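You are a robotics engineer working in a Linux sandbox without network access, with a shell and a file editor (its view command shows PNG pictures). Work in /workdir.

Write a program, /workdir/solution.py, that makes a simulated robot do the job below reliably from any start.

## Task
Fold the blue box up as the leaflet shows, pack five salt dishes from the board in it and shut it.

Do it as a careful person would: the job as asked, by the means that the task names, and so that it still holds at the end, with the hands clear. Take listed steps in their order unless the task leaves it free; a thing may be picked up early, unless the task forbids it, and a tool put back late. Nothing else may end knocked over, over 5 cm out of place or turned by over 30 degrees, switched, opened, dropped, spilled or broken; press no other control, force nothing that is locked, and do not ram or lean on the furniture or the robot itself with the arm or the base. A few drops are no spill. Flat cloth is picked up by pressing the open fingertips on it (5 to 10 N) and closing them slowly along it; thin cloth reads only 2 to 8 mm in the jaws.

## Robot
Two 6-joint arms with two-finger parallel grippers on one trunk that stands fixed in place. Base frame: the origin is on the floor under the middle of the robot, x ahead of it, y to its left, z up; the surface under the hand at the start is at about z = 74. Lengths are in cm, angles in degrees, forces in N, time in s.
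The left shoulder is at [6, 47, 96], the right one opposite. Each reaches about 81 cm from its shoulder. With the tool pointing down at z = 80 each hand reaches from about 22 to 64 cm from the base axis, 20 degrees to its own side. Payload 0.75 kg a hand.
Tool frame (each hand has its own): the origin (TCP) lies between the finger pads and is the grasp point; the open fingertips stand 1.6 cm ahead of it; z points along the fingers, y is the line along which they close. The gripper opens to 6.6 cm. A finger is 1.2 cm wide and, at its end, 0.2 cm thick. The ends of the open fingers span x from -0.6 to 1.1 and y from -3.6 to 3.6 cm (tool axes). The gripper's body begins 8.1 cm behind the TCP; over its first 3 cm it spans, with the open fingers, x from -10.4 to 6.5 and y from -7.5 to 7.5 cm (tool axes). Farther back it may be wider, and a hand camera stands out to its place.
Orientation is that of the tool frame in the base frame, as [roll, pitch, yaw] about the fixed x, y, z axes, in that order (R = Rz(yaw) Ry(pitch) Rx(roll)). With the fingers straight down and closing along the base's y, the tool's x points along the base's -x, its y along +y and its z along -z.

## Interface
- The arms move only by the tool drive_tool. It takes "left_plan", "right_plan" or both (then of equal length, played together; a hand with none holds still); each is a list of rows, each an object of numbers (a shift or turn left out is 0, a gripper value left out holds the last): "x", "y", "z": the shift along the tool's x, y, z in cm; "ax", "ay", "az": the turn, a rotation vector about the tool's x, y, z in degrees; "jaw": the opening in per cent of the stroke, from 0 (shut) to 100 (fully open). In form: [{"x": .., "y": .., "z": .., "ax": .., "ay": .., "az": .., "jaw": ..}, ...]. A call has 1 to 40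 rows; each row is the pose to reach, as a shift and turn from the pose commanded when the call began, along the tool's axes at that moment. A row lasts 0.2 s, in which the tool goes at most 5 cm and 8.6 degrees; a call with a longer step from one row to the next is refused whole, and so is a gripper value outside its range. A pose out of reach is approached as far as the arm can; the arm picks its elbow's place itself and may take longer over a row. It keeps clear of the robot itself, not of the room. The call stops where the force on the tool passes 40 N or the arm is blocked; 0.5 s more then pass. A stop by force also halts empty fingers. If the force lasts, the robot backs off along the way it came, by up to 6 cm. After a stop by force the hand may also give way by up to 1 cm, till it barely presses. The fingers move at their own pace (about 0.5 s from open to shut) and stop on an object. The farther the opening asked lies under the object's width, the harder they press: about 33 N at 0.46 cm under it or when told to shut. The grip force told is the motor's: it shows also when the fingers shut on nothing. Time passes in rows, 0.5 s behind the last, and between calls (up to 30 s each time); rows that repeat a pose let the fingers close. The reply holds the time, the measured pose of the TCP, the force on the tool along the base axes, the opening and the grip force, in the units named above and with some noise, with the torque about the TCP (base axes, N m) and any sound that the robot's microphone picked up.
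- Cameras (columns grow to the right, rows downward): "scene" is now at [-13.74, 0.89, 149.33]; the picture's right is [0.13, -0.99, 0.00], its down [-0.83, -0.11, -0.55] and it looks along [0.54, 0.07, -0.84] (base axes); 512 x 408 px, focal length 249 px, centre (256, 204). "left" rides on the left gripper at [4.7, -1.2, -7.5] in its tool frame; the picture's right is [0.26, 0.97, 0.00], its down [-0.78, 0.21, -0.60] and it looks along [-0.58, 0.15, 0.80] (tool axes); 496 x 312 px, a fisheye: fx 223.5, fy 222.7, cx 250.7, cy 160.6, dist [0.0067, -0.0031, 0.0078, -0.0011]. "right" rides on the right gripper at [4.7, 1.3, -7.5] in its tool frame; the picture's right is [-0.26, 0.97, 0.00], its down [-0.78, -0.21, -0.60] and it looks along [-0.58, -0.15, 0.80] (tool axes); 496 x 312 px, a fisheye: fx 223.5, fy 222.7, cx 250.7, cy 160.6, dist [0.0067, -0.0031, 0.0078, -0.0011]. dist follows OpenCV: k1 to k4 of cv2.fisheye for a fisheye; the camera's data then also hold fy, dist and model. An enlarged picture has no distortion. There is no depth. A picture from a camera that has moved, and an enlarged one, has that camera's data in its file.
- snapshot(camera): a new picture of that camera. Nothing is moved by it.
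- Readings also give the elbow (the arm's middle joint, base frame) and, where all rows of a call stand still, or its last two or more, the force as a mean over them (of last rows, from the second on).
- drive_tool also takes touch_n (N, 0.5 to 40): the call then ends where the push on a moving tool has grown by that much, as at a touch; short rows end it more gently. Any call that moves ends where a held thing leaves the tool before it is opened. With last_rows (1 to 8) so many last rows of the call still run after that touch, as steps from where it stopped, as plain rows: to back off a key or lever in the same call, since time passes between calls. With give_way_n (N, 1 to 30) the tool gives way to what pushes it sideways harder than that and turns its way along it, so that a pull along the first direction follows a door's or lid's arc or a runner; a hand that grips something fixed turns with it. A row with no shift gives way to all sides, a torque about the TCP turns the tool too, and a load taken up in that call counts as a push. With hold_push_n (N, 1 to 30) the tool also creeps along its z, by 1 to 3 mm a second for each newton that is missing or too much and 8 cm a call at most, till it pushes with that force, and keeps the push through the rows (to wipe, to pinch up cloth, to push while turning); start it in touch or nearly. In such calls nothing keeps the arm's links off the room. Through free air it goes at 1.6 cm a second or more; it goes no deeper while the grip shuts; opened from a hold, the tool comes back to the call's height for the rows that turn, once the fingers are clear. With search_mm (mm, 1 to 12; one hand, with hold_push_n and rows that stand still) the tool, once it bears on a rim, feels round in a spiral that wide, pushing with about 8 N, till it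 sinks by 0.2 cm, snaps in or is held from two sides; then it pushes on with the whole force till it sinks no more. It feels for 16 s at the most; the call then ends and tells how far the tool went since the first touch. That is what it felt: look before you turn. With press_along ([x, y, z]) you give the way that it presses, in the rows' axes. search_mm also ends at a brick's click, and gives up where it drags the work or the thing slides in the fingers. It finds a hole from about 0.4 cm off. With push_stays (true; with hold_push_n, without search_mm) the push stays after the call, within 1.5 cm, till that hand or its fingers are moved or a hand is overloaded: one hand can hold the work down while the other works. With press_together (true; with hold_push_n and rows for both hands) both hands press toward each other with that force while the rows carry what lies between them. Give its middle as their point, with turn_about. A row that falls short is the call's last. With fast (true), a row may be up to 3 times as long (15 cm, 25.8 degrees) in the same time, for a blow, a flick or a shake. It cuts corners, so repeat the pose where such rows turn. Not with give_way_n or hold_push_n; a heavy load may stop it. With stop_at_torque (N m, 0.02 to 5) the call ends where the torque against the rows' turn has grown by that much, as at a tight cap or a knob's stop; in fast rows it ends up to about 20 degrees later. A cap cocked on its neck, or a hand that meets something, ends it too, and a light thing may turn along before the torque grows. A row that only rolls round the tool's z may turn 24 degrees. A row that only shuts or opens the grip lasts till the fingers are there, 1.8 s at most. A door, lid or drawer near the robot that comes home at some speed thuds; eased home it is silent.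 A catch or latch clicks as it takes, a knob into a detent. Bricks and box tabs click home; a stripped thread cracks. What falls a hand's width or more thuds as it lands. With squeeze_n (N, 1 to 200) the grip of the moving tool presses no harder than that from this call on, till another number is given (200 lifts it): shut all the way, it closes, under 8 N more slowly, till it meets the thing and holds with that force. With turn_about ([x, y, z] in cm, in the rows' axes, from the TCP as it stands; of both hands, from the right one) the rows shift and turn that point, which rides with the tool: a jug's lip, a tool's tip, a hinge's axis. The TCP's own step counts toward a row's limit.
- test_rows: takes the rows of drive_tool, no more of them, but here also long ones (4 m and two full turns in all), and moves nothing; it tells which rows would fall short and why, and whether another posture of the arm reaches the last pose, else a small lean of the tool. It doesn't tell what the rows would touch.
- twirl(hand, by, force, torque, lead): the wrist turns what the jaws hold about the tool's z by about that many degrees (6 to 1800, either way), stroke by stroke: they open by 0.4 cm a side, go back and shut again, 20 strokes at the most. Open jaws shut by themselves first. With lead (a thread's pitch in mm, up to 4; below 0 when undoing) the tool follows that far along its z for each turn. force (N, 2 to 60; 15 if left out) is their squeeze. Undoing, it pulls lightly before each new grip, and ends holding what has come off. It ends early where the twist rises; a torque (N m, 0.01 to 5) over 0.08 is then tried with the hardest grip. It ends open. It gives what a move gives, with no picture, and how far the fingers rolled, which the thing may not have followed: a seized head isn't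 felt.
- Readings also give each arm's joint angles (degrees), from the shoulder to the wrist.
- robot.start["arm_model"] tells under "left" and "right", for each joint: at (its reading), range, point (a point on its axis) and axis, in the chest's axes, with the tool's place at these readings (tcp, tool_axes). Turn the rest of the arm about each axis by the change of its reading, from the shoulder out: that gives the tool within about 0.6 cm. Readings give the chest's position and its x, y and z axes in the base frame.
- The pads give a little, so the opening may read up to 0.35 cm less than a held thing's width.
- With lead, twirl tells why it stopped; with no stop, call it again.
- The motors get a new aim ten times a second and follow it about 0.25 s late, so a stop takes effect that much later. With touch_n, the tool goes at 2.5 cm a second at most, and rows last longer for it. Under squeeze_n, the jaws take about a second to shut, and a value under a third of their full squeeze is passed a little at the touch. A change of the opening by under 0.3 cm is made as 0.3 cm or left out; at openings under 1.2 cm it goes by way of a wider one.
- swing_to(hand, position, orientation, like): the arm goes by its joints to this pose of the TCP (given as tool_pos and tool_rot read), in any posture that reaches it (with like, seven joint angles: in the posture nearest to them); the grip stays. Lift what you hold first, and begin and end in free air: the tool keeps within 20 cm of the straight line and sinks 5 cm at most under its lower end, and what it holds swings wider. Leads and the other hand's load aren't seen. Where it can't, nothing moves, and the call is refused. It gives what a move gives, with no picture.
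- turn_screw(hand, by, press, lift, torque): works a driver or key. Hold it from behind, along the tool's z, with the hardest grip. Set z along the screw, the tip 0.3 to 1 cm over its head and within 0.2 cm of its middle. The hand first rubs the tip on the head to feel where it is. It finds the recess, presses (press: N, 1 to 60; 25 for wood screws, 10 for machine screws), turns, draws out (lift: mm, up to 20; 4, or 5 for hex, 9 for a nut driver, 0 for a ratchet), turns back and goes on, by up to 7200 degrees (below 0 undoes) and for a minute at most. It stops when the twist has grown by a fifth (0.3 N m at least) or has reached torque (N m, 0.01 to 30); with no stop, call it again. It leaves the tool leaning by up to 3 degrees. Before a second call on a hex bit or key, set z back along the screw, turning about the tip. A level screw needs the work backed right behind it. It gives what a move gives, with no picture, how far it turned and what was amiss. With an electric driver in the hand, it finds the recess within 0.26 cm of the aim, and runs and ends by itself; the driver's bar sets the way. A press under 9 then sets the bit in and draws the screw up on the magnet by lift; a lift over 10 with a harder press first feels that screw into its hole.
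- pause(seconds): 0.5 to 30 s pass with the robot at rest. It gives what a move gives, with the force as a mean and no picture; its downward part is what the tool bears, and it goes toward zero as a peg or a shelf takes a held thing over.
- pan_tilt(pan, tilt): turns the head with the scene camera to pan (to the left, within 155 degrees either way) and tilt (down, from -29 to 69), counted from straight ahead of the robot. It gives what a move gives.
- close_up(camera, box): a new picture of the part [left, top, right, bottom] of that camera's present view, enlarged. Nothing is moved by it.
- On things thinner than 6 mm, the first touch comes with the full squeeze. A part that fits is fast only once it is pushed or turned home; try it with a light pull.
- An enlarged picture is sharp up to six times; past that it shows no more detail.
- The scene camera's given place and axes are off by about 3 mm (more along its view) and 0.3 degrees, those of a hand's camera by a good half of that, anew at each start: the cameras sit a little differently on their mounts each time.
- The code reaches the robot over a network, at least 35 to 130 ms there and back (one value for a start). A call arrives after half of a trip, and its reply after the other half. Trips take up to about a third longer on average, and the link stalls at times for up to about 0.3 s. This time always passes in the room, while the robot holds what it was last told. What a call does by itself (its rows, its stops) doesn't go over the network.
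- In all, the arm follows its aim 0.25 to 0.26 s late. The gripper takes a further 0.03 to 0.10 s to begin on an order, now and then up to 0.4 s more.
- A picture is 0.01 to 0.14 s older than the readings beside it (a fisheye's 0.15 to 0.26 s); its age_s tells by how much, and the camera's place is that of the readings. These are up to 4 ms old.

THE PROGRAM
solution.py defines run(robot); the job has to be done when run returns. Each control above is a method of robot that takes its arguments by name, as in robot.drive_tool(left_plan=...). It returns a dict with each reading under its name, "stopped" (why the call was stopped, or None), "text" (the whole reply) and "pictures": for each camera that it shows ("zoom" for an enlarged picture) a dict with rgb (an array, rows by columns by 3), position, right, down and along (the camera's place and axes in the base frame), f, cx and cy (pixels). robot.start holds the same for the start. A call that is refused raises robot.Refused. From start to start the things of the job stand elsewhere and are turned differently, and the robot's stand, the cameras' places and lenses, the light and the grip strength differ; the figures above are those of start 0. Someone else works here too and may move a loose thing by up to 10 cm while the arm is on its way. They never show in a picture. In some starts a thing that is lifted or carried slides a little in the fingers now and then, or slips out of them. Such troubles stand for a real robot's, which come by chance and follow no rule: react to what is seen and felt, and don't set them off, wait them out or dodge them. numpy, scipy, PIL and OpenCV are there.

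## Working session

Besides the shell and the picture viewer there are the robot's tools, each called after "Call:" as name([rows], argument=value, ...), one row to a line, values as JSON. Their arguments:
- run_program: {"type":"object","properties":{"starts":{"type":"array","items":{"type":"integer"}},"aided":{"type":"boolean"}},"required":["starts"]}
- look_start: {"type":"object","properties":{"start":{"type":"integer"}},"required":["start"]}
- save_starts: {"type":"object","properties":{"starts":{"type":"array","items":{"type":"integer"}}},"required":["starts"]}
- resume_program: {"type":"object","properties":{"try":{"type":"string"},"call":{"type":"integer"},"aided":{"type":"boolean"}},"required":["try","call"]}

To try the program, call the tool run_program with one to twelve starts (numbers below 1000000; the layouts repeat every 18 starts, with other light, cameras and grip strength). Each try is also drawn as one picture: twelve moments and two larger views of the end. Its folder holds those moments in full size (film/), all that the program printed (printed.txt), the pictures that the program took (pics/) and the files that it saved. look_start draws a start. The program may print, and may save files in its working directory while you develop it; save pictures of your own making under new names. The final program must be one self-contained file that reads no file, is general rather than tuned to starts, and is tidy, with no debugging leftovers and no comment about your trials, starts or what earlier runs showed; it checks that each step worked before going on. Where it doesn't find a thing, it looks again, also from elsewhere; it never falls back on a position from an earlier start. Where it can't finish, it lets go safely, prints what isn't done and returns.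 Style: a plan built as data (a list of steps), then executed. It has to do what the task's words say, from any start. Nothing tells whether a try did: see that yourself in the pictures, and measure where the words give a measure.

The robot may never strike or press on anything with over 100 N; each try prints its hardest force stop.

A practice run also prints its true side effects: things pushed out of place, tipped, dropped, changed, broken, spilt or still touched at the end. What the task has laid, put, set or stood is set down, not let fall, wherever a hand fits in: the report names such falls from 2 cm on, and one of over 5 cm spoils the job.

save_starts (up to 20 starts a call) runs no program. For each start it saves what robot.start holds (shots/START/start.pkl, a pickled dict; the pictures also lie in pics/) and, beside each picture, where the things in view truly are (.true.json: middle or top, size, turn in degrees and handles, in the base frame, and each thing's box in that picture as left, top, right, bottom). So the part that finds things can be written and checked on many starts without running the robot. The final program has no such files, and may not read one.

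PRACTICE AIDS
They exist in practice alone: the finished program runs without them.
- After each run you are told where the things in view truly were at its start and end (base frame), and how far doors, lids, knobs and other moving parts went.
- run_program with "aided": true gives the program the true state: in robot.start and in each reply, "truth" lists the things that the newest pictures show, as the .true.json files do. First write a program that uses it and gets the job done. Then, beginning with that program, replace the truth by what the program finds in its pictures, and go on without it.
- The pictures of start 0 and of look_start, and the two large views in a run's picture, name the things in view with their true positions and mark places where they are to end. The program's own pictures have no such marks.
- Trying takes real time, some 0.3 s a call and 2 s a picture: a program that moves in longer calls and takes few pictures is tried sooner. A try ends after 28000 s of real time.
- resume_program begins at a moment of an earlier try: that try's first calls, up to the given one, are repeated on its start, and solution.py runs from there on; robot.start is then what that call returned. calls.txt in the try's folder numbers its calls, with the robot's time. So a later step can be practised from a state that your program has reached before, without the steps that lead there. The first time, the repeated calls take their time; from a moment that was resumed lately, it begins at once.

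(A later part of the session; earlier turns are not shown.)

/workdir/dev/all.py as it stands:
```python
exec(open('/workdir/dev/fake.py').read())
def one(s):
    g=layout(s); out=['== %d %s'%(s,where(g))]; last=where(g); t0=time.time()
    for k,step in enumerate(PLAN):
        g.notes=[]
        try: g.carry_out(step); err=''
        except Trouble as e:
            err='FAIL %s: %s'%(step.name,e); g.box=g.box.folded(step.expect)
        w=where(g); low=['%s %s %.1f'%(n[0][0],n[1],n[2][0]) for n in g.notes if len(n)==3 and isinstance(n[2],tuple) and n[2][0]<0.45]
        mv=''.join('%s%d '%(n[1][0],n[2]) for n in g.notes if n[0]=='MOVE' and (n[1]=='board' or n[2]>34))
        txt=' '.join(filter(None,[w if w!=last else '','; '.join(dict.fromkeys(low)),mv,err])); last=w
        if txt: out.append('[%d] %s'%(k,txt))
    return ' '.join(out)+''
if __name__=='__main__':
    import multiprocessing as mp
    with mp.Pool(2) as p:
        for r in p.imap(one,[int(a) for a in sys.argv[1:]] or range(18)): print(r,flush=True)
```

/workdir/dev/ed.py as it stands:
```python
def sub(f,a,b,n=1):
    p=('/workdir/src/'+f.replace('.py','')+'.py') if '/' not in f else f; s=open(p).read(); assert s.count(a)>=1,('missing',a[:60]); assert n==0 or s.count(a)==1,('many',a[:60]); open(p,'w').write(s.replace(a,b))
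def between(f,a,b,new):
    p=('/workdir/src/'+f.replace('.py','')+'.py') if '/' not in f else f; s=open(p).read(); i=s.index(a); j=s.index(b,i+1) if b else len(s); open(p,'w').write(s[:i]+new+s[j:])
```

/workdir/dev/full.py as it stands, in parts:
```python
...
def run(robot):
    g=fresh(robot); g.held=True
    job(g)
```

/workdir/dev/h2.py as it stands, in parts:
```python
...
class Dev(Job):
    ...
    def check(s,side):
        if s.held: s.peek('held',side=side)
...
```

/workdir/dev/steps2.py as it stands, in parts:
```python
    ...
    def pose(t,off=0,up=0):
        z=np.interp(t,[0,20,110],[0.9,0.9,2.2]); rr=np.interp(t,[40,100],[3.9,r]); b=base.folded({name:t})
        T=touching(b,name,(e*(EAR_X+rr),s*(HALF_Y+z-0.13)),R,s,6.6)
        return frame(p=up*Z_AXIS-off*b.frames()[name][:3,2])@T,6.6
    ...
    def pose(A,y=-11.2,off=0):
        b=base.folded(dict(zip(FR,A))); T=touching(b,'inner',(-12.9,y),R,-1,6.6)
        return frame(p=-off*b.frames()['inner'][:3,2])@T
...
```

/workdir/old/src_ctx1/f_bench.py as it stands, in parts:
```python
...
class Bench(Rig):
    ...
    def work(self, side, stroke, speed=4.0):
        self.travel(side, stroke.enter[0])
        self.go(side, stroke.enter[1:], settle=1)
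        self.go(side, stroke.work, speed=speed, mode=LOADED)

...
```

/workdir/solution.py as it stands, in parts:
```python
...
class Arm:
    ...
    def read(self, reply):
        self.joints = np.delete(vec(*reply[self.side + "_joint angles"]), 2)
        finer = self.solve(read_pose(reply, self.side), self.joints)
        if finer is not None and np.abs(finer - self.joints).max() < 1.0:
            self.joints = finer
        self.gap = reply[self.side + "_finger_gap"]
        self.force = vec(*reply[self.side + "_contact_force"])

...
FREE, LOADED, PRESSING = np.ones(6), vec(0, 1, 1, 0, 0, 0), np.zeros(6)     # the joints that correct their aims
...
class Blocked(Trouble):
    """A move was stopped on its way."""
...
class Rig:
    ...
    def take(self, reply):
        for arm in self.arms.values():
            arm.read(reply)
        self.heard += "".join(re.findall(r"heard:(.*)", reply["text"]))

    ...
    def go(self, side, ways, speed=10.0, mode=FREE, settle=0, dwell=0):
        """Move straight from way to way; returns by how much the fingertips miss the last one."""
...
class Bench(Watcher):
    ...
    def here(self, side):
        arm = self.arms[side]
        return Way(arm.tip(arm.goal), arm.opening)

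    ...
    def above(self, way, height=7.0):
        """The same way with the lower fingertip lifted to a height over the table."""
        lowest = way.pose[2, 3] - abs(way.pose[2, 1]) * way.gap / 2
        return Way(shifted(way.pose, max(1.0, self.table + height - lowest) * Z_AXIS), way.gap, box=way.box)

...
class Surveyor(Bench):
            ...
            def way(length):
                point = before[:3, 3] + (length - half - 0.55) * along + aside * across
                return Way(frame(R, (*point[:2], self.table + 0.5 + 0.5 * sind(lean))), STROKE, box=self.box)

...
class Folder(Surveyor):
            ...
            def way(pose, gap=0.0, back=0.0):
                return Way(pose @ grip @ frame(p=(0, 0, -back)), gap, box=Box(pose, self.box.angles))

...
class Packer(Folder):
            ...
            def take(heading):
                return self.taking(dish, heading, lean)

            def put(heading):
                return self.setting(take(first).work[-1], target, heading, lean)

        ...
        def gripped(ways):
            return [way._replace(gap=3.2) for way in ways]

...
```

View /workdir/runs/098_start109/film.png

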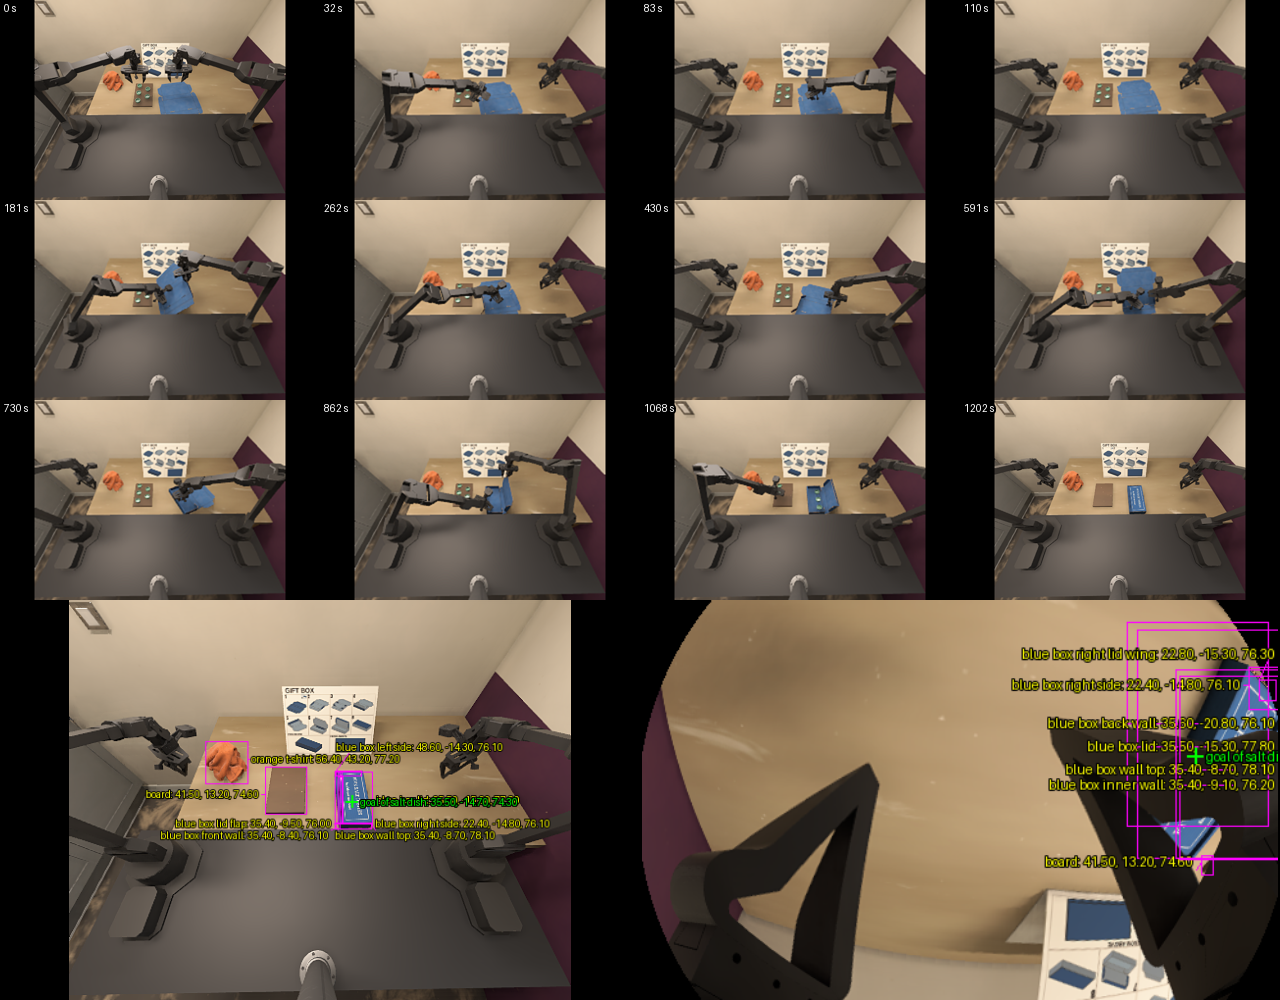

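```bash
cd /workdir && cp solution.py old/solution_098.py && ls runs/098_start109 && ls runs/098_start109/pics | wc -l && du -sh runs && df -h /workdir | tail -1
```

```text
calls.txt
film
film.png
pics
printed.txt
solution.py
304
5.3G	runs
/dev/vda        252G  6.8G   75G   9% /
```

```bash
cd /workdir && cat > /tmp/e.py <<'EOF'
exec(open('/workdir/dev/ed.py').read())
between('h_pack','        def gripped(ways):','        self.go(side, put.leave[:1]','''        def move_held(ways, speed):
            if not 3.4 < arm.gap < 4.6:
                raise Blocked("a dish is not held")
            self.go(side, [way._replace(gap=3.2) for way in ways], speed=speed, settle=1)
            self.check(side)

        self.go(side, take.enter, speed=6, settle=1)
        self.go(side, [take.work[0]._replace(gap=3.2)], mode=PRESSING, dwell=3)
        try:
            move_held(take.work[1:], 4)
            move_held(put.enter, 8)
            move_held(put.work, 4)
        except Blocked:
            move_held([self.above(self.here(side), take.work[1].pose[2, 3] - self.table), *take.work[::-1]], 4)
            raise
''')
EOF
python3 /tmp/e.py; sed -i 's/g.held=True/g.held=False/' dev/full.py; cp dev/full.py solution.py; cat solution.py; export OMP_NUM_THREADS=1 OPENBLAS_NUM_THREADS=1; python3 dev/all.py 0 3 | cut -c1-400
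```

```text
import sys; sys.path.insert(0,'/workdir/dev')
from h2 import *
exec(open('/workdir/dev/x1.py').read())
def run(robot):
    g=fresh(robot); g.held=False
    job(g)
== 0 (29.3 -13.0 -12) [1] (34.0 -17.0 -12) [3] (35.0 -17.0 2) [10] (35.8 -14.0 8) [14] (35.5 -20.5 -66) [15] (35.5 -13.5 -88)
== 3 (32.8 -27.5 19) [0] b8  [1] (33.0 -18.5 19) [3] (35.0 -17.0 2) [14] (35.5 -20.5 -66) [15] (35.5 -13.5 -88) [24] b8 
```

Call:
run_program(starts=[23,24,25,26,45,29,30,32,33,35], aided=true)

```text
start 23: the program ran to its end; ended at 1424 s after 674 calls; force stops 1, the hardest at 40 N; side effects: none; picture: runs/099_start23/film.png
truly, at the start (base frame, cm): blue box middle [34.4, -12.7, 74.1], turned -69.0 degrees; salt dish middle [37.8, 14.0, 76.4], turned -90.0 degrees; blue box inside top [34.6, -12.6, 74.3], turned -69.0 degrees; salt dish middle [41.8, 21.5, 76.4], turned -90.0 degrees; salt dish middle [49.8, 21.5, 76.4], turned -90.0 degrees; salt dish middle [45.8, 13.9, 76.4], turned -90.0 degrees; salt dish middle [33.8, 21.6, 76.4], turned -90.0 degrees; blue box back wall middle [42.0, -9.7, 74.1], turned to -0.0 degrees (shut 90.0, open 0.0); blue box front wall middle [26.9, -15.7, 74.1], turned to -0.0 degrees (shut 90.0, open 0.0); blue box wall top middle [24.7, -16.5, 74.1], turned to -0.0 degrees (shut 90.0, open 0.0); blue box left side middle [28.9, 1.4, 74.1], turned to 0.0 degrees (shut 90.0, open 0.0); blue box inner wall middle [22.7, -17.3, 74.1], turned to 0.0 degrees (shut 90.0, open 0.0); blue box left back ear middle [36.4, 4.3, 74.1], turned to 0.0 degrees (shut 90.0, open 0.0); blue box lid middle [49.1, -7.0, 74.1], turned to -0.0 degrees (shut 90.0, open 0.0); blue box left front ear middle [21.2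, -1.7, 74.1], turned to 0.0 degrees (shut 90.0, open 0.0); board middle [41.8, 17.7, 74.6], turned -90.0 degrees
truly, at the end (base frame, cm): blue box middle [35.4, -14.0, 74.1], turned -179.0 degrees; blue box inside top [35.4, -14.2, 74.3], turned -179.0 degrees; orange t-shirt middle [56.4, 48.2, 77.2], its own corners (two of the hem, then the upper outer ends) [[55.9, 56.1, 74.1], [56.9, 48.9, 74.1], [46.6, 43.2, 74.1], [64.1, 53.7, 74.1]], the middle of its top edge [54.2, 39.8, 74.5], 21% lying open; blue box back wall middle [35.4, -20.3, 76.1], turned to 87.0 degrees (shut 90.0, open 0.0); blue box lid middle [35.4, -14.7, 77.7], turned to 96.1 degrees (shut 90.0, open 0.0); board middle [41.8, 17.7, 74.6], turned -90.0 degrees; blue box right lid wing middle [22.6, -14.7, 76.3], turned to 89.5 degrees (shut 90.0, open 0.0); blue box right side middle [22.3, -14.2, 76.1], turned to 91.8 degrees (shut 90.0, open 0.0); blue box left side middle [48.5, -13.9, 76.1], turned to 90.0 degrees (shut 90.0, open 0.0); blue box wall top middle [35.3, -8.2, 78.1], turned to 84.3 degrees (shut 90.0, open 0.0); blue box lid flap middle [35.3, -9.0, 75.9], turned to 83.2 degrees (shut 90.0, open 0.0); blue box inner wall middle [35.3, -8.6, 76.2], turned to 94.6 degrees (shut 90.0, open 0.0); blue box front wall middle [35.3, -7.9, 76.1], turned to 89.2 degrees (shut 90.0, open 0.0)
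truly, parts that move: blue box back wall turns from 90 (shut) to 0 (open) degrees: -0 at the start, -0.5 to 90.6 on the way, 87 at the end; blue box front wall turns from 90 (shut) to 0 (open) degrees: -0 at the start, -0 to 90.9 on the way, 89.2 at the end; blue box wall top turns from 90 (shut) to 0 (open) degrees: -0 at the start, -0 to 99 on the way, 84.3 at the end; blue box left side turns from 90 (shut) to 0 (open) degrees: 0 at the start, 0 to 157.6 on the way, 90 at the end; blue box inner wall turns from 90 (shut) to 0 (open) degrees: 0 at the start, 0 to 110.2 on the way, 94.6 at the end; blue box left back ear turns from 90 (shut) to 0 (open) degrees: 0 at the start, -69.2 to 143.1 on the way, 89.3 at the end; blue box lid turns from 90 (shut) to 0 (open) degrees: -0 at the start, -0.3 to 96.1 on the way, 96.1 at the end; blue box left front ear turns from 90 (shut) to 0 (open) degrees: 0 at the start, -69.3 to 140 on the way, 89.5 at the end

start 24: the program ran to its end; ended at 1313 s after 611 calls; force stops 1, the hardest at 40 N; side effects: none; picture: runs/099_start24/film.png
truly, at the start (base frame, cm): blue box middle [30.4, -13.4, 74.1], turned -92.0 degrees; salt dish middle [44.9, 16.2, 76.4], turned 2.0 degrees; blue box inside top [30.6, -13.4, 74.3], turned -92.0 degrees; salt dish middle [44.6, 24.2, 76.4], turned 2.0 degrees; salt dish middle [45.2, 8.2, 76.4], turned 2.0 degrees; salt dish middle [52.3, 20.5, 76.4], turned 2.0 degrees; salt dish middle [52.7, 12.5, 76.4], turned 2.0 degrees; blue box back wall middle [38.5, -13.6, 74.1], turned to -0.0 degrees (shut 90.0, open 0.0); blue box lid middle [46.1, -13.8, 74.1], turned to -0.0 degrees (shut 90.0, open 0.0); blue box right back ear middle [38.0, -28.7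, 74.1], turned to 0.0 degrees (shut 90.0, open 0.0); blue box lid flap middle [53.3, -14.0, 74.1], turned to -0.0 degrees (shut 90.0, open 0.0); blue box right lid wing middle [46.0, -28.0, 74.1], turned to 0.0 degrees (shut 90.0, open 0.0); blue box left back ear middle [38.9, 1.4, 74.1], turned to 0.0 degrees (shut 90.0, open 0.0); blue box right side middle [30.0, -28.5, 74.1], turned to 0.0 degrees (shut 90.0, open 0.0); blue box front wall middle [22.3, -13.2, 74.1], turned to -0.0 degrees (shut 90.0, open 0.0); blue box left lid wing middle [46.8, 0.3, 74.1], turned to 0.0 degrees (shut 90.0, open 0.0)
truly, at the end (base frame, cm): blue box inside top [35.3, -14.3, 74.3], turned -179.0 degrees; orange t-shirt middle [56.4, 43.2, 77.2], its own corners (two of the hem, then the upper outer ends) [[55.9, 51.1, 74.1], [56.8, 43.9, 74.1], [46.6, 38.3, 74.1], [64.1, 48.7, 74.1]], the middle of its top edge [54.2, 34.8, 74.5], 21% lying open; blue box back wall middle [35.4, -20.4, 76.1], turned to 86.9 degrees (shut 90.0, open 0.0); blue box lid middle [35.3, -14.8, 77.8], turned to 95.6 degrees (shut 90.0, open 0.0); board middle [48.7, 16.3, 74.6], turned 2.0 degrees; blue box right lid wing middle [22.6, -14.9, 76.4], turned to 91.4 degrees (shut 90.0, open 0.0); blue box right side middle [22.2, -14.4, 76.1], turned to 91.6 degrees (shut 90.0, open 0.0); blue box left side middle [48.4, -13.8, 76.1], turned to 89.7 degrees (shut 90.0, open 0.0); blue box wall top middle [35.1, -8.2, 78.1], turned to 85.6 degrees (shut 90.0, open 0.0); blue box lid flap middle [35.1, -9.1, 76.0], turned to 83.7 degrees (shut 90.0, open 0.0); blue box inner wall middle [35.1, -8.6, 76.2], turned to 93.3 degrees (shut 90.0, open 0.0); blue box front wall middle [35.1, -7.9, 76.1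], turned to 89.2 degrees (shut 90.0, open 0.0)
truly, parts that move: blue box back wall turns from 90 (shut) to 0 (open) degrees: -0 at the start, -0.4 to 90.6 on the way, 86.9 at the end; blue box lid turns from 90 (shut) to 0 (open) degrees: -0 at the start, -0.4 to 96 on the way, 95.6 at the end; blue box right back ear turns from 90 (shut) to 0 (open) degrees: 0 at the start, -78.9 to 146.5 on the way, 89.4 at the end; blue box lid flap turns from 90 (shut) to 0 (open) degrees: -0 at the start, -11.6 to 118.1 on the way, 83.7 at the end; blue box right lid wing turns from 90 (shut) to 0 (open) degrees: 0 at the start, 0 to 155.6 on the way, 91.4 at the end; blue box left back ear turns from 90 (shut) to 0 (open) degrees: 0 at the start, -75.8 to 144.7 on the way, 89.3 at the end; blue box right side turns from 90 (shut) to 0 (open) degrees: 0 at the start, 0 to 160.9 on the way, 91.6 at the end; blue box front wall turns from 90 (shut) to 0 (open) degrees: -0 at the start, -0 to 90.7 on the way, 89.2 at the end

start 25: the program ran to its end; ended at 1299 s after 616 calls; force stops 1, the hardest at 40 N; side effects: none; picture: runs/099_start25/film.png
truly, at the start (base frame, cm): blue box middle [38.5, -24.3, 74.1], turned -105.0 degrees; salt dish middle [40.5, 4.0, 76.4], turned 4.0 degrees; blue box inside top [38.6, -24.4, 74.3], turned -105.0 degrees; salt dish middle [47.3, 16.4, 76.4], turned 4.0 degrees; salt dish middle [39.4, 19.9, 76.4], turned 4.0 degrees; salt dish middle [39.9, 11.9, 76.4], turned 4.0 degrees; salt dish middle [47.8, 8.5, 76.4], turned 4.0 degrees; blue box front wall middle [30.6, -22.2, 74.1], turned to -0.0 degrees (shut 90.0, open 0.0); blue box wall top middle [28.4, -21.6, 74.1], turned to -0.0 degrees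 (shut 90.0, open 0.0); blue box inner wall middle [26.2, -21.1, 74.1], turned to 0.0 degrees (shut 90.0, open 0.0); board middle [43.7, 12.2, 74.6], turned 4.0 degrees; blue box back wall middle [46.3, -26.4, 74.1], turned to -0.0 degrees (shut 90.0, open 0.0); blue box left side middle [42.3, -9.7, 74.1], turned to 0.0 degrees (shut 90.0, open 0.0); blue box left front ear middle [34.4, -7.6, 74.1], turned to 0.0 degrees (shut 90.0, open 0.0); blue box left back ear middle [50.1, -11.8, 74.1], turned to 0.0 degrees (shut 90.0, open 0.0); blue box right side middle [34.6, -38.9, 74.1], turned to 0.0 degrees (shut 90.0, open 0.0)
truly, at the end (base frame, cm): blue box inside top [35.3, -13.2, 74.3], turned 179.0 degrees; orange t-shirt middle [61.4, 38.2, 77.2], its own corners (two of the hem, then the upper outer ends) [[60.9, 46.1, 74.1], [61.9, 38.9, 74.1], [51.6, 33.2, 74.1], [69.1, 43.7, 74.1]], the middle of its top edge [59.2, 29.8, 74.5], 21% lying open; blue box back wall middle [35.2, -19.3, 76.1], turned to 87.0 degrees (shut 90.0, open 0.0); blue box lid middle [35.3, -13.7, 77.7], turned to 96.3 degrees (shut 90.0, open 0.0); blue box left lid wing middle [48.1, -13.7, 76.3], turned to 87.3 degrees (shut 90.0, open 0.0); blue box left side middle [48.5, -13.2, 76.1], turned to 90.6 degrees (shut 90.0, open 0.0); blue box right lid wing middle [22.6, -13.4, 76.3], turned to 88.3 degrees (shut 90.0, open 0.0); blue box right side middle [22.2, -12.8, 76.1], turned to 90.2 degrees (shut 90.0, open 0.0); board middle [43.8, 12.0, 74.6], turned 4.0 degrees; blue box wall top middle [35.4, -7.1, 78.1], turned to 90.3 degrees (shut 90.0, open 0.0); blue box lid flap middle [35.4, -8.0, 75.9], turned to 83.0 degrees (shut 90.0, open 0.0); blue box inner wall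 middle [35.4, -7.5, 76.1], turned to 88.6 degrees (shut 90.0, open 0.0); blue box front wall middle [35.4, -6.8, 76.1], turned to 89.2 degrees (shut 90.0, open 0.0)
truly, parts that move: blue box front wall turns from 90 (shut) to 0 (open) degrees: -0 at the start, -0 to 90.8 on the way, 89.2 at the end; blue box wall top turns from 90 (shut) to 0 (open) degrees: -0 at the start, -0 to 98.4 on the way, 90.3 at the end; blue box inner wall turns from 90 (shut) to 0 (open) degrees: 0 at the start, 0 to 107.6 on the way, 88.6 at the end; blue box back wall turns from 90 (shut) to 0 (open) degrees: -0 at the start, -0.2 to 90.6 on the way, 87 at the end; blue box left side turns from 90 (shut) to 0 (open) degrees: 0 at the start, -0.1 to 159.8 on the way, 90.6 at the end; blue box left front ear turns from 90 (shut) to 0 (open) degrees: 0 at the start, -76.5 to 137.4 on the way, 89.5 at the end; blue box left back ear turns from 90 (shut) to 0 (open) degrees: 0 at the start, -76.4 to 146.2 on the way, 89.3 at the end; blue box right side turns from 90 (shut) to 0 (open) degrees: 0 at the start, 0 to 161 on the way, 90.2 at the end

start 26: the program ran to its end; ended at 1395 s after 657 calls; force stops 5, the hardest at 41 N; side effects: none; picture: runs/099_start26/film.png
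truly, at the start (base frame, cm): blue box middle [35.4, -13.8, 74.1], turned -86.0 degrees; salt dish middle [46.4, 22.6, 76.4], turned -100.0 degrees; blue box inside top [35.6, -13.8, 74.3], turned -86.0 degrees; salt dish middle [33.2, 17.3, 76.4], turned -100.0 degrees; salt dish middle [38.5, 24.0, 76.4], turned -100.0 degrees; salt dish middle [41.1, 15.8, 76.4], turned -100.0 degrees; salt dish middle [30.6, 25.5, 76.4], turned -100.0 degrees; blue box front wall middle [27.3, -14.4, 74.1], turned to -0.0 degrees (shut 90.0, open 0.0); blue box wall top middle [25.0, -14.6, 74.1], turned to -0.0 degrees (shut 90.0, open 0.0); blue box back wall middle [43.5, -13.1, 74.1], turned to -0.0 degrees (shut 90.0, open 0.0); board middle [37.8, 20.3, 74.6], turned -100.0 degrees; blue box left side middle [34.2, 1.3, 74.1], turned to 0.0 degrees (shut 90.0, open 0.0); blue box inner wall middle [22.8, -14.8, 74.1], turned to 0.0 degrees (shut 90.0, open 0.0); blue box left front ear middle [26.0, 0.6, 74.1], turned to 0.0 degrees (shut 90.0, open 0.0); blue box left back ear middle [42.3, 1.9, 74.1], turned to 0.0 degrees (shut 90.0, open 0.0); blue box lid middle [51.1, -12.5, 74.1], turned to -0.0 degrees (shut 90.0, open 0.0)
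truly, at the end (base frame, cm): blue box inside top [36.3, -14.3, 74.3], turned -178.0 degrees; orange t-shirt middle [56.4, 48.2, 77.2], its own corners (two of the hem, then the upper outer ends) [[55.9, 56.1, 74.1], [56.9, 48.9, 74.1], [46.6, 43.2, 74.1], [64.1, 53.7, 74.1]], the middle of its top edge [54.2, 39.8, 74.5], 21% lying open; blue box back wall middle [36.6, -20.4, 76.1], turned to 87.0 degrees (shut 90.0, open 0.0); board middle [37.8, 20.3, 74.6], turned -100.0 degrees; blue box lid middle [36.4, -14.8, 77.7], turned to 96.0 degrees (shut 90.0, open 0.0); blue box right lid wing middle [23.7, -15.2, 76.3], turned to 91.7 degrees (shut 90.0, open 0.0); blue box right side middle [23.2, -14.6, 76.1], turned to 91.5 degrees (shut 90.0, open 0.0); blue box left side middle [49.5, -13.6, 76.1], turned to 90.1 degrees (shut 90.0, open 0.0); blue box wall top middle [36.1, -8.3, 78.1], turned to 87.4 degrees (shut 90.0, open 0.0); blue box lid flap middle [36.1, -9.1, 75.9], turned to 83.3 degrees (shut 90.0, open 0.0); blue box inner wall middle [36.1, -8.6, 76.2], turned to 91.5 degrees (shut 90.0, open 0.0); blue box front wall middle [36.1, -7.9, 76.1], turned to 89.2 degrees (shut 90.0, open 0.0)
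truly, parts that move: blue box front wall turns from 90 (shut) to 0 (open) degrees: -0 at the start, -0 to 90.8 on the way, 89.2 at the end; blue box wall top turns from 90 (shut) to 0 (open) degrees: -0 at the start, -0 to 98.7 on the way, 87.4 at the end; blue box back wall turns from 90 (shut) to 0 (open) degrees: -0 at the start, -0.3 to 91.1 on the way, 87 at the end; blue box left side turns from 90 (shut) to 0 (open) degrees: 0 at the start, 0 to 154.5 on the way, 90.1 at the end; blue box inner wall turns from 90 (shut) to 0 (open) degrees: 0 at the start, 0 to 110.3 on the way, 91.5 at the end; blue box left front ear turns from 90 (shut) to 0 (open) degrees: 0 at the start, -59.5 to 146.5 on the way, 89.5 at the end; blue box left back ear turns from 90 (shut) to 0 (open) degrees: 0 at the start, -59.5 to 142.7 on the way, 89.3 at the end; blue box lid turns from 90 (shut) to 0 (open) degrees: -0 at the start, -0.5 to 96 on the way, 96 at the end

start 45: the program ran to its end; ended at 1228 s after 568 calls; force stops 0; side effects: none; picture: runs/099_start45/film.png
truly, at the start (base frame, cm): blue box middle [32.1, -18.4, 74.1], turned -115.0 degrees; salt dish middle [40.8, 12.1, 76.4], turned -92.0 degrees; blue box inside top [32.3, -18.5, 74.3], turned -115.0 degrees; salt dish middle [48.8, 11.8, 76.4], turned -92.0 degrees; salt dish middle [52.6, 4.1, 76.4], turned -92.0 degrees; salt dish middle [44.6, 4.4, 76.4], turned -92.0 degrees; salt dish middle [56.8, 11.6, 76.4], turned -92.0 degrees; blue box back wall middle [39.4, -21.9, 74.1], turned to -0.0 degrees (shut 90.0, open 0.0); blue box lid middle [46.3, -25.2, 74.1], turned to -0.0 degrees (shut 90.0, open 0.0); blue box front wall middle [24.8, -14.9, 74.1], turned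 to -0.0 degrees (shut 90.0, open 0.0); blue box left back ear middle [45.9, -8.2, 74.1], turned to 0.0 degrees (shut 90.0, open 0.0); blue box left side middle [38.6, -4.8, 74.1], turned to 0.0 degrees (shut 90.0, open 0.0); blue box wall top middle [22.7, -13.9, 74.1], turned to -0.0 degrees (shut 90.0, open 0.0); blue box left lid wing middle [52.6, -12.5, 74.1], turned to 0.0 degrees (shut 90.0, open 0.0); blue box right back ear middle [32.9, -35.5, 74.1], turned to 0.0 degrees (shut 90.0, open 0.0); blue box right side middle [25.6, -32.1, 74.1], turned to 0.0 degrees (shut 90.0, open 0.0)
truly, at the end (base frame, cm): blue box middle [36.3, -13.0, 74.1], turned -179.0 degrees; blue box inside top [36.3, -13.2, 74.3], turned -179.0 degrees; orange t-shirt middle [56.4, 38.2, 77.2], its own corners (two of the hem, then the upper outer ends) [[55.9, 46.1, 74.1], [56.8, 38.9, 74.1], [46.6, 33.3, 74.1], [64.1, 43.7, 74.1]], the middle of its top edge [54.2, 29.8, 74.5], 21% lying open; blue box back wall middle [36.4, -19.3, 76.1], turned to 86.7 degrees (shut 90.0, open 0.0); blue box lid middle [36.3, -13.7, 78.0], turned to 93.8 degrees (shut 90.0, open 0.0); blue box right lid wing middle [23.6, -13.7, 76.6], turned to 88.9 degrees (shut 90.0, open 0.0); blue box right side middle [23.2, -13.2, 76.1], turned to 91.6 degrees (shut 90.0, open 0.0); blue box left side middle [49.5, -12.8, 76.1], turned to 89.2 degrees (shut 90.0, open 0.0); blue box lid flap middle [36.2, -8.0, 76.4], turned to 85.5 degrees (shut 90.0, open 0.0); blue box wall top middle [36.2, -7.1, 78.1], turned to 85.4 degrees (shut 90.0, open 0.0); blue box inner wall middle [36.2, -7.5, 76.2], turned to 93.5 degrees (shut 90.0, open 0.0); blue box front wall middle [36.2, -6.8, 76.1], turned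 to 89.2 degrees (shut 90.0, open 0.0); board middle [48.7, 8.8, 74.6], turned -90.0 degrees; box leaflet middle [73.4, -24.5, 87.3], turned -79.0 degrees
truly, parts that move: blue box back wall turns from 90 (shut) to 0 (open) degrees: -0 at the start, -0.4 to 90.7 on the way, 86.7 at the end; blue box lid turns from 90 (shut) to 0 (open) degrees: -0 at the start, -0.4 to 93.8 on the way, 93.8 at the end; blue box front wall turns from 90 (shut) to 0 (open) degrees: -0 at the start, -0 to 90.7 on the way, 89.2 at the end; blue box left back ear turns from 90 (shut) to 0 (open) degrees: 0 at the start, -76.9 to 141.4 on the way, 89.2 at the end; blue box left side turns from 90 (shut) to 0 (open) degrees: 0 at the start, -0.1 to 160 on the way, 89.2 at the end; blue box wall top turns from 90 (shut) to 0 (open) degrees: -0 at the start, -0 to 98.6 on the way, 85.4 at the end; blue box left lid wing turns from 90 (shut) to 0 (open) degrees: 0 at the start, -1.3 to 149.3 on the way, 87.6 at the end; blue box right back ear turns from 90 (shut) to 0 (open) degrees: 0 at the start, -78.9 to 146.2 on the way, 89.4 at the end

start 29: the program ran to its end; ended at 1151 s after 527 calls; force stops 1, the hardest at 40 N; side effects: none; picture: runs/099_start29/film.png
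truly, at the start (base frame, cm): blue box middle [37.2, -20.8, 74.1], turned -98.0 degrees; salt dish middle [33.6, 16.7, 76.4], turned -94.0 degrees; blue box inside top [37.3, -20.8, 74.3], turned -98.0 degrees; salt dish middle [37.1, 8.8, 76.4], turned -94.0 degrees; salt dish middle [41.6, 16.2, 76.4], turned -94.0 degrees; salt dish middle [49.6, 15.7, 76.4], turned -94.0 degrees; salt dish middle [45.1, 8.3, 76.4], turned -94.0 degrees; blue box left front ear middle [31.0, -4.7, 74.1], turned to 0.0 degrees (shut 90.0, open 0.0); blue box left side middle [39.2, -5.8, 74.1], turned to 0.0 degrees (shut 90.0, open 0.0); blue box front wall middle [29.1, -19.7, 74.1], turned to -0.0 degrees (shut 90.0, open 0.0); blue box wall top middle [26.8, -19.4, 74.1], turned to -0.0 degrees (shut 90.0, open 0.0); blue box inner wall middle [24.6, -19.1, 74.1], turned to 0.0 degrees (shut 90.0, open 0.0); board middle [41.3, 12.4, 74.6], turned -94.0 degrees; blue box left back ear middle [47.2, -6.9, 74.1], turned to 0.0 degrees (shut 90.0, open 0.0); blue box back wall middle [45.2, -21.9, 74.1], turned to -0.0 degrees (shut 90.0, open 0.0); blue box left lid wing middle [54.9, -9.0, 74.1], turned to 0.0 degrees (shut 90.0, open 0.0)
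truly, at the end (base frame, cm): blue box middle [35.4, -14.2, 74.1], turned -180.0 degrees; salt dish middle [43.4, -16.7, 75.5], turned 179.0 degrees; blue box inside top [35.4, -14.3, 74.3], turned -180.0 degrees; salt dish middle [35.1, -16.6, 75.5], turned -168.0 degrees; salt dish middle [27.7, -16.0, 75.5], turned -124.0 degrees; salt dish middle [39.4, -12.5, 75.5], turned -135.0 degrees; salt dish middle [41.6, 16.2, 76.4], turned -94.0 degrees; blue box lid flap middle [35.4, -27.1, 87.9], turned to 67.5 degrees (shut 90.0, open 0.0); orange t-shirt middle [56.4, 43.2, 77.2], its own corners (two of the hem, then the upper outer ends) [[55.9, 51.1, 74.1], [56.9, 43.9, 74.1], [46.6, 38.2, 74.1], [64.1, 48.7, 74.1]], the middle of its top edge [54.2, 34.8, 74.5], 21% lying open; blue box lid middle [35.4, -25.8, 81.6], turned to 29.7 degrees (shut 90.0, open 0.0); blue box left lid wing middle [48.2, -24.5, 82.4], turned to 88.1 degrees (shut 90.0, open 0.0); blue box right lid wing middle [22.8, -24.7, 82.4], turned to 91.8 degrees (shut 90.0, open 0.0); blue box back wall middle [35.4, -21.9, 75.3], turned to 36.0 degrees (shut 90.0, open 0.0); blue box left back ear middle [46.3, -20.0, 76.1], turned to 88.4 degrees (shut 90.0, open 0.0); blue box right back ear middle [24.5, -20.1, 76.0], turned to 89.7 degrees (shut 90.0, open 0.0); board middle [41.3, 12.4, 74.6], turned -94.0 degrees
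truly, parts that move: blue box left front ear turns from 90 (shut) to 0 (open) degrees: 0 at the start, -71.2 to 148.1 on the way, 89.5 at the end; blue box left side turns from 90 (shut) to 0 (open) degrees: 0 at the start, 0 to 158.1 on the way, 90.6 at the end; blue box front wall turns from 90 (shut) to 0 (open) degrees: -0 at the start, -0 to 90.7 on the way, 89.2 at the end; blue box wall top turns from 90 (shut) to 0 (open) degrees: -0 at the start, -0 to 98.8 on the way, 86.9 at the end; blue box inner wall turns from 90 (shut) to 0 (open) degrees: 0 at the start, 0 to 108.2 on the way, 92 at the end; blue box left back ear turns from 90 (shut) to 0 (open) degrees: 0 at the start, -71.1 to 149.5 on the way, 88.4 at the end; blue box back wall turns from 90 (shut) to 0 (open) degrees: -0 at the start, -0.3 to 90.6 on the way, 36 at the end; blue box left lid wing turns from 90 (shut) to 0 (open) degrees: 0 at the start, -1.1 to 148.4 on the way, 88.1 at the end

start 30: the program ran to its end; ended at 1362 s after 629 calls; force stops 3, the hardest at 44 N; side effects: none; picture: runs/099_start30/film.png
truly, at the start (base frame, cm): blue box middle [34.4, -23.1, 74.1], turned -119.0 degrees; salt dish middle [41.2, 11.1, 76.4], turned -89.0 degrees; blue box inside top [34.6, -23.2, 74.3], turned -119.0 degrees; salt dish middle [49.2, 11.2, 76.4], turned -89.0 degrees; salt dish middle [37.3, 3.4, 76.4], turned -89.0 degrees; salt dish middle [45.3, 3.5, 76.4], turned -89.0 degrees; salt dish middle [33.2, 11.0, 76.4], turned -89.0 degrees; board middle [41.3, 7.3, 74.6], turned -89.0 degrees; blue box back wall middle [41.5, -27.1, 74.1], turned to -0.0 degrees (shut 90.0, open 0.0); blue box front wall middle [27.3, -19.1, 74.1], turned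 to -0.0 degrees (shut 90.0, open 0.0); blue box left side middle [41.8, -9.9, 74.1], turned to 0.0 degrees (shut 90.0, open 0.0); blue box wall top middle [25.3, -18.0, 74.1], turned to -0.0 degrees (shut 90.0, open 0.0); blue box left back ear middle [48.8, -13.9, 74.1], turned to 0.0 degrees (shut 90.0, open 0.0); blue box left front ear middle [34.7, -5.9, 74.1], turned to 0.0 degrees (shut 90.0, open 0.0); blue box inner wall middle [23.4, -16.9, 74.1], turned to 0.0 degrees (shut 90.0, open 0.0); blue box lid middle [48.1, -30.8, 74.1], turned to -0.0 degrees (shut 90.0, open 0.0)
truly, at the end (base frame, cm): blue box inside top [35.4, -13.2, 74.3], turned -179.0 degrees; orange t-shirt middle [56.4, 38.2, 77.2], its own corners (two of the hem, then the upper outer ends) [[55.9, 46.1, 74.1], [56.9, 38.9, 74.1], [46.6, 33.2, 74.1], [64.1, 43.7, 74.1]], the middle of its top edge [54.2, 29.8, 74.5], 21% lying open; blue box back wall middle [35.5, -19.3, 76.1], turned to 87.0 degrees (shut 90.0, open 0.0); blue box lid middle [35.4, -13.7, 77.7], turned to 96.0 degrees (shut 90.0, open 0.0); blue box right lid wing middle [22.7, -13.8, 76.3], turned to 89.8 degrees (shut 90.0, open 0.0); blue box right side middle [22.3, -13.3, 76.1], turned to 91.4 degrees (shut 90.0, open 0.0); blue box left side middle [48.5, -12.7, 76.1], turned to 90.0 degrees (shut 90.0, open 0.0); blue box lid flap middle [35.3, -8.0, 75.9], turned to 83.3 degrees (shut 90.0, open 0.0); blue box wall top middle [35.3, -7.2, 78.1], turned to 89.3 degrees (shut 90.0, open 0.0); blue box inner wall middle [35.3, -7.5, 76.2], turned to 89.7 degrees (shut 90.0, open 0.0); blue box front wall middle [35.3, -6.8, 76.1], turned to 89.2 degrees (shut 90.0, open 0.0); board middle [41.3, 7.2, 74.6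], turned -91.0 degrees
truly, parts that move: blue box back wall turns from 90 (shut) to 0 (open) degrees: -0 at the start, -0.2 to 90.6 on the way, 87 at the end; blue box front wall turns from 90 (shut) to 0 (open) degrees: -0 at the start, -0 to 90.8 on the way, 89.2 at the end; blue box left side turns from 90 (shut) to 0 (open) degrees: 0 at the start, 0 to 160.1 on the way, 90 at the end; blue box wall top turns from 90 (shut) to 0 (open) degrees: -0 at the start, -1.9 to 99.1 on the way, 89.3 at the end; blue box left back ear turns from 90 (shut) to 0 (open) degrees: 0 at the start, -77.4 to 146.8 on the way, 89.3 at the end; blue box left front ear turns from 90 (shut) to 0 (open) degrees: 0 at the start, -77.4 to 138.1 on the way, 89.5 at the end; blue box inner wall turns from 90 (shut) to 0 (open) degrees: 0 at the start, -1.5 to 111 on the way, 89.7 at the end; blue box lid turns from 90 (shut) to 0 (open) degrees: -0 at the start, -0.2 to 96 on the way, 96 at the end

start 32: the program ran to its end; ended at 1272 s after 590 calls; force stops 1, the hardest at 40 N; side effects: none; picture: runs/099_start32/film.png
truly, at the start (base frame, cm): blue box middle [39.1, -23.1, 74.1], turned -97.0 degrees; salt dish middle [57.2, 10.1, 76.4], turned -97.0 degrees; blue box inside top [39.2, -23.1, 74.3], turned -97.0 degrees; salt dish middle [52.3, 3.0, 76.4], turned -97.0 degrees; salt dish middle [41.3, 12.0, 76.4], turned -97.0 degrees; salt dish middle [49.2, 11.0, 76.4], turned -97.0 degrees; salt dish middle [44.4, 4.0, 76.4], turned -97.0 degrees; board middle [48.8, 7.3, 74.6], turned -97.0 degrees; blue box front wall middle [31.0, -22.1, 74.1], turned to -0.0 degrees (shut 90.0, open 0.0); blue box wall top middle [28.7, -21.8,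 74.1], turned to -0.0 degrees (shut 90.0, open 0.0); blue box inner wall middle [26.5, -21.5, 74.1], turned to 0.0 degrees (shut 90.0, open 0.0); blue box left front ear middle [32.8, -7.1, 74.1], turned to 0.0 degrees (shut 90.0, open 0.0); blue box back wall middle [47.1, -24.1, 74.1], turned to -0.0 degrees (shut 90.0, open 0.0); blue box left side middle [41.0, -8.1, 74.1], turned to 0.0 degrees (shut 90.0, open 0.0); blue box right side middle [37.2, -38.1, 74.1], turned to 0.0 degrees (shut 90.0, open 0.0); blue box right front ear middle [29.0, -37.0, 74.1], turned to 0.0 degrees (shut 90.0, open 0.0)
truly, at the end (base frame, cm): blue box middle [36.1, -12.5, 74.1], turned -178.0 degrees; blue box inside top [36.2, -12.7, 74.3], turned -178.0 degrees; orange t-shirt middle [61.4, 38.2, 77.2], its own corners (two of the hem, then the upper outer ends) [[60.9, 46.1, 74.1], [61.8, 38.9, 74.1], [51.6, 33.3, 74.1], [69.1, 43.7, 74.1]], the middle of its top edge [59.2, 29.8, 74.5], 21% lying open; blue box back wall middle [36.4, -18.8, 76.1], turned to 86.9 degrees (shut 90.0, open 0.0); blue box lid middle [36.2, -13.3, 77.8], turned to 95.3 degrees (shut 90.0, open 0.0); blue box right lid wing middle [23.5, -13.5, 76.4], turned to 90.1 degrees (shut 90.0, open 0.0); blue box right side middle [23.1, -13.0, 76.1], turned to 91.8 degrees (shut 90.0, open 0.0); blue box left side middle [49.3, -12.1, 76.1], turned to 90.0 degrees (shut 90.0, open 0.0); blue box lid flap middle [36.0, -7.5, 76.1], turned to 84.1 degrees (shut 90.0, open 0.0); blue box wall top middle [35.9, -6.7, 78.1], turned to 88.5 degrees (shut 90.0, open 0.0); blue box inner wall middle [36.0, -7.1, 76.2], turned to 90.5 degrees (shut 90.0, open 0.0); blue box front wall middle [35.9, -6.4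, 76.1], turned to 89.2 degrees (shut 90.0, open 0.0)
truly, parts that move: blue box front wall turns from 90 (shut) to 0 (open) degrees: -0 at the start, -0 to 90.7 on the way, 89.2 at the end; blue box wall top turns from 90 (shut) to 0 (open) degrees: -0 at the start, -0 to 98.7 on the way, 88.5 at the end; blue box inner wall turns from 90 (shut) to 0 (open) degrees: 0 at the start, 0 to 110 on the way, 90.5 at the end; blue box left front ear turns from 90 (shut) to 0 (open) degrees: 0 at the start, -60.2 to 138.9 on the way, 89.5 at the end; blue box back wall turns from 90 (shut) to 0 (open) degrees: -0 at the start, -0.2 to 90.6 on the way, 86.9 at the end; blue box left side turns from 90 (shut) to 0 (open) degrees: 0 at the start, -0.1 to 154.8 on the way, 90 at the end; blue box right side turns from 90 (shut) to 0 (open) degrees: 0 at the start, 0 to 160.1 on the way, 91.8 at the end; blue box right front ear turns from 90 (shut) to 0 (open) degrees: 0 at the start, -77.3 to 148.3 on the way, 89.5 at the end

start 33: the program ran to its end; ended at 1322 s after 591 calls; force stops 1, the hardest at 40 N; side effects: none; picture: runs/099_start33/film.png
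truly, at the start (base frame, cm): blue box middle [37.0, -18.2, 74.1], turned -105.0 degrees; salt dish middle [43.2, 15.6, 76.4], turned -74.0 degrees; blue box inside top [37.1, -18.3, 74.3], turned -105.0 degrees; salt dish middle [50.9, 17.8, 76.4], turned -74.0 degrees; salt dish middle [49.2, 9.4, 76.4], turned -74.0 degrees; salt dish middle [35.5, 13.3, 76.4], turned -74.0 degrees; salt dish middle [41.5, 7.1, 76.4], turned -74.0 degrees; blue box front wall middle [29.1, -16.2, 74.1], turned to -0.0 degrees (shut 90.0, open 0.0); blue box wall top middle [26.9, -15.6, 74.1], turned to -0.0 degrees (shut 90.0, open 0.0); blue box inner wall middle [24.7, -15.0, 74.1], turned to 0.0 degrees (shut 90.0, open 0.0); blue box back wall middle [44.8, -20.3, 74.1], turned to -0.0 degrees (shut 90.0, open 0.0); blue box left front ear middle [32.8, -1.5, 74.1], turned to 0.0 degrees (shut 90.0, open 0.0); blue box left side middle [40.8, -3.6, 74.1], turned to 0.0 degrees (shut 90.0, open 0.0); board middle [44.3, 11.9, 74.6], turned -74.0 degrees; blue box right front ear middle [25.2, -30.7, 74.1], turned to 0.0 degrees (shut 90.0, open 0.0); blue box right side middle [33.2, -32.8, 74.1], turned to 0.0 degrees (shut 90.0, open 0.0)
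truly, at the end (base frame, cm): blue box inside top [36.7, -15.0, 74.3], turned -174.0 degrees; orange t-shirt middle [56.4, 38.2, 77.2], its own corners (two of the hem, then the upper outer ends) [[55.9, 46.1, 74.1], [56.8, 38.9, 74.1], [46.6, 33.3, 74.1], [64.1, 43.7, 74.1]], the middle of its top edge [54.2, 29.8, 74.5], 21% lying open; blue box back wall middle [37.3, -21.0, 76.1], turned to 87.0 degrees (shut 90.0, open 0.0); blue box lid middle [36.7, -15.5, 77.7], turned to 96.2 degrees (shut 90.0, open 0.0); blue box right lid wing middle [24.0, -16.7, 76.3], turned to 88.7 degrees (shut 90.0, open 0.0); blue box right side middle [23.6, -16.2, 76.1], turned to 91.8 degrees (shut 90.0, open 0.0); blue box left side middle [49.7, -13.4, 76.1], turned to 91.0 degrees (shut 90.0, open 0.0); board middle [44.3, 11.9, 74.6], turned -74.0 degrees; blue box wall top middle [36.0, -9.0, 78.1], turned to 87.2 degrees (shut 90.0, open 0.0); blue box lid flap middle [36.1, -9.8, 75.9], turned to 83.1 degrees (shut 90.0, open 0.0); blue box inner wall middle [36.0, -9.4, 76.2], turned to 91.7 degrees (shut 90.0, open 0.0); blue box front wall middle [36.0, -8.6, 76.1], turned to 89.2 degrees (shut 90.0, open 0.0)
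truly, parts that move: blue box front wall turns from 90 (shut) to 0 (open) degrees: -0 at the start, -0 to 90.9 on the way, 89.2 at the end; blue box wall top turns from 90 (shut) to 0 (open) degrees: -0 at the start, -0 to 99 on the way, 87.2 at the end; blue box inner wall turns from 90 (shut) to 0 (open) degrees: 0 at the start, 0 to 109.7 on the way, 91.7 at the end; blue box back wall turns from 90 (shut) to 0 (open) degrees: -0 at the start, -0.2 to 90.6 on the way, 87 at the end; blue box left front ear turns from 90 (shut) to 0 (open) degrees: 0 at the start, -65 to 137.6 on the way, 89.5 at the end; blue box left side turns from 90 (shut) to 0 (open) degrees: 0 at the start, 0 to 156.3 on the way, 91 at the end; blue box right front ear turns from 90 (shut) to 0 (open) degrees: 0 at the start, -78.1 to 147.4 on the way, 89.5 at the end; blue box right side turns from 90 (shut) to 0 (open) degrees: 0 at the start, 0 to 160.3 on the way, 91.8 at the end

start 35: the program ran to its end; ended at 1243 s after 568 calls; force stops 0; side effects: none; picture: runs/099_start35/film.png
truly, at the start (base frame, cm): blue box middle [32.8, -13.0, 74.1], turned -106.0 degrees; salt dish middle [56.8, 19.6, 76.4], turned -73.0 degrees; blue box inside top [32.9, -13.1, 74.3], turned -106.0 degrees; salt dish middle [43.1, 23.4, 76.4], turned -73.0 degrees; salt dish middle [58.4, 28.1, 76.4], turned -73.0 degrees; salt dish middle [49.2, 17.3, 76.4], turned -73.0 degrees; salt dish middle [50.8, 25.7, 76.4], turned -73.0 degrees; blue box back wall middle [40.6, -15.2, 74.1], turned to -0.0 degrees (shut 90.0, open 0.0); board middle [51.9, 22.1, 74.6], turned -73.0 degrees; blue box front wall middle [24.9, -10.8, 74.1], turned to -0.0 degrees (shut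 90.0, open 0.0); blue box left side middle [36.8, 1.5, 74.1], turned to 0.0 degrees (shut 90.0, open 0.0); blue box wall top middle [22.7, -10.2, 74.1], turned to -0.0 degrees (shut 90.0, open 0.0); blue box left back ear middle [44.6, -0.6, 74.1], turned to 0.0 degrees (shut 90.0, open 0.0); blue box inner wall middle [20.6, -9.6, 74.1], turned to -0.0 degrees (shut 90.0, open 0.0); blue box left front ear middle [28.9, 3.7, 74.1], turned to 0.0 degrees (shut 90.0, open 0.0); blue box lid middle [47.9, -17.2, 74.1], turned to -0.0 degrees (shut 90.0, open 0.0)
truly, at the end (base frame, cm): blue box inside top [36.5, -13.0, 74.3], turned -177.0 degrees; orange t-shirt middle [61.4, 48.2, 77.2], its own corners (two of the hem, then the upper outer ends) [[60.9, 56.1, 74.1], [61.9, 48.9, 74.1], [51.6, 43.2, 74.1], [69.1, 53.7, 74.1]], the middle of its top edge [59.2, 39.8, 74.5], 21% lying open; blue box back wall middle [36.8, -19.1, 76.1], turned to 87.0 degrees (shut 90.0, open 0.0); board middle [51.9, 22.1, 74.6], turned -73.0 degrees; blue box lid middle [36.6, -13.6, 77.7], turned to 96.3 degrees (shut 90.0, open 0.0); blue box right lid wing middle [23.9, -14.0, 76.3], turned to 89.4 degrees (shut 90.0, open 0.0); blue box right side middle [23.5, -13.5, 76.1], turned to 91.8 degrees (shut 90.0, open 0.0); blue box left side middle [49.7, -12.2, 76.1], turned to 90.3 degrees (shut 90.0, open 0.0); blue box wall top middle [36.3, -7.0, 78.1], turned to 87.3 degrees (shut 90.0, open 0.0); blue box lid flap middle [36.3, -7.8, 75.9], turned to 83.0 degrees (shut 90.0, open 0.0); blue box inner wall middle [36.3, -7.4, 76.2], turned to 91.6 degrees (shut 90.0, open 0.0); blue box front wall middle [36.2, -6.7, 76.1], turned to 89.2 degrees (shut 90.0, open 0.0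)
truly, parts that move: blue box back wall turns from 90 (shut) to 0 (open) degrees: -0 at the start, -0.5 to 90.7 on the way, 87 at the end; blue box front wall turns from 90 (shut) to 0 (open) degrees: -0 at the start, -0 to 90.7 on the way, 89.2 at the end; blue box left side turns from 90 (shut) to 0 (open) degrees: 0 at the start, -0.1 to 159.8 on the way, 90.3 at the end; blue box wall top turns from 90 (shut) to 0 (open) degrees: -0 at the start, -0 to 98.7 on the way, 87.3 at the end; blue box left back ear turns from 90 (shut) to 0 (open) degrees: 0 at the start, -76.3 to 145.3 on the way, 89.3 at the end; blue box inner wall turns from 90 (shut) to 0 (open) degrees: -0 at the start, -0 to 110.2 on the way, 91.6 at the end; blue box left front ear turns from 90 (shut) to 0 (open) degrees: 0 at the start, -76.3 to 143.2 on the way, 89.5 at the end; blue box lid turns from 90 (shut) to 0 (open) degrees: -0 at the start, -0.1 to 96.4 on the way, 96.3 at the end
```

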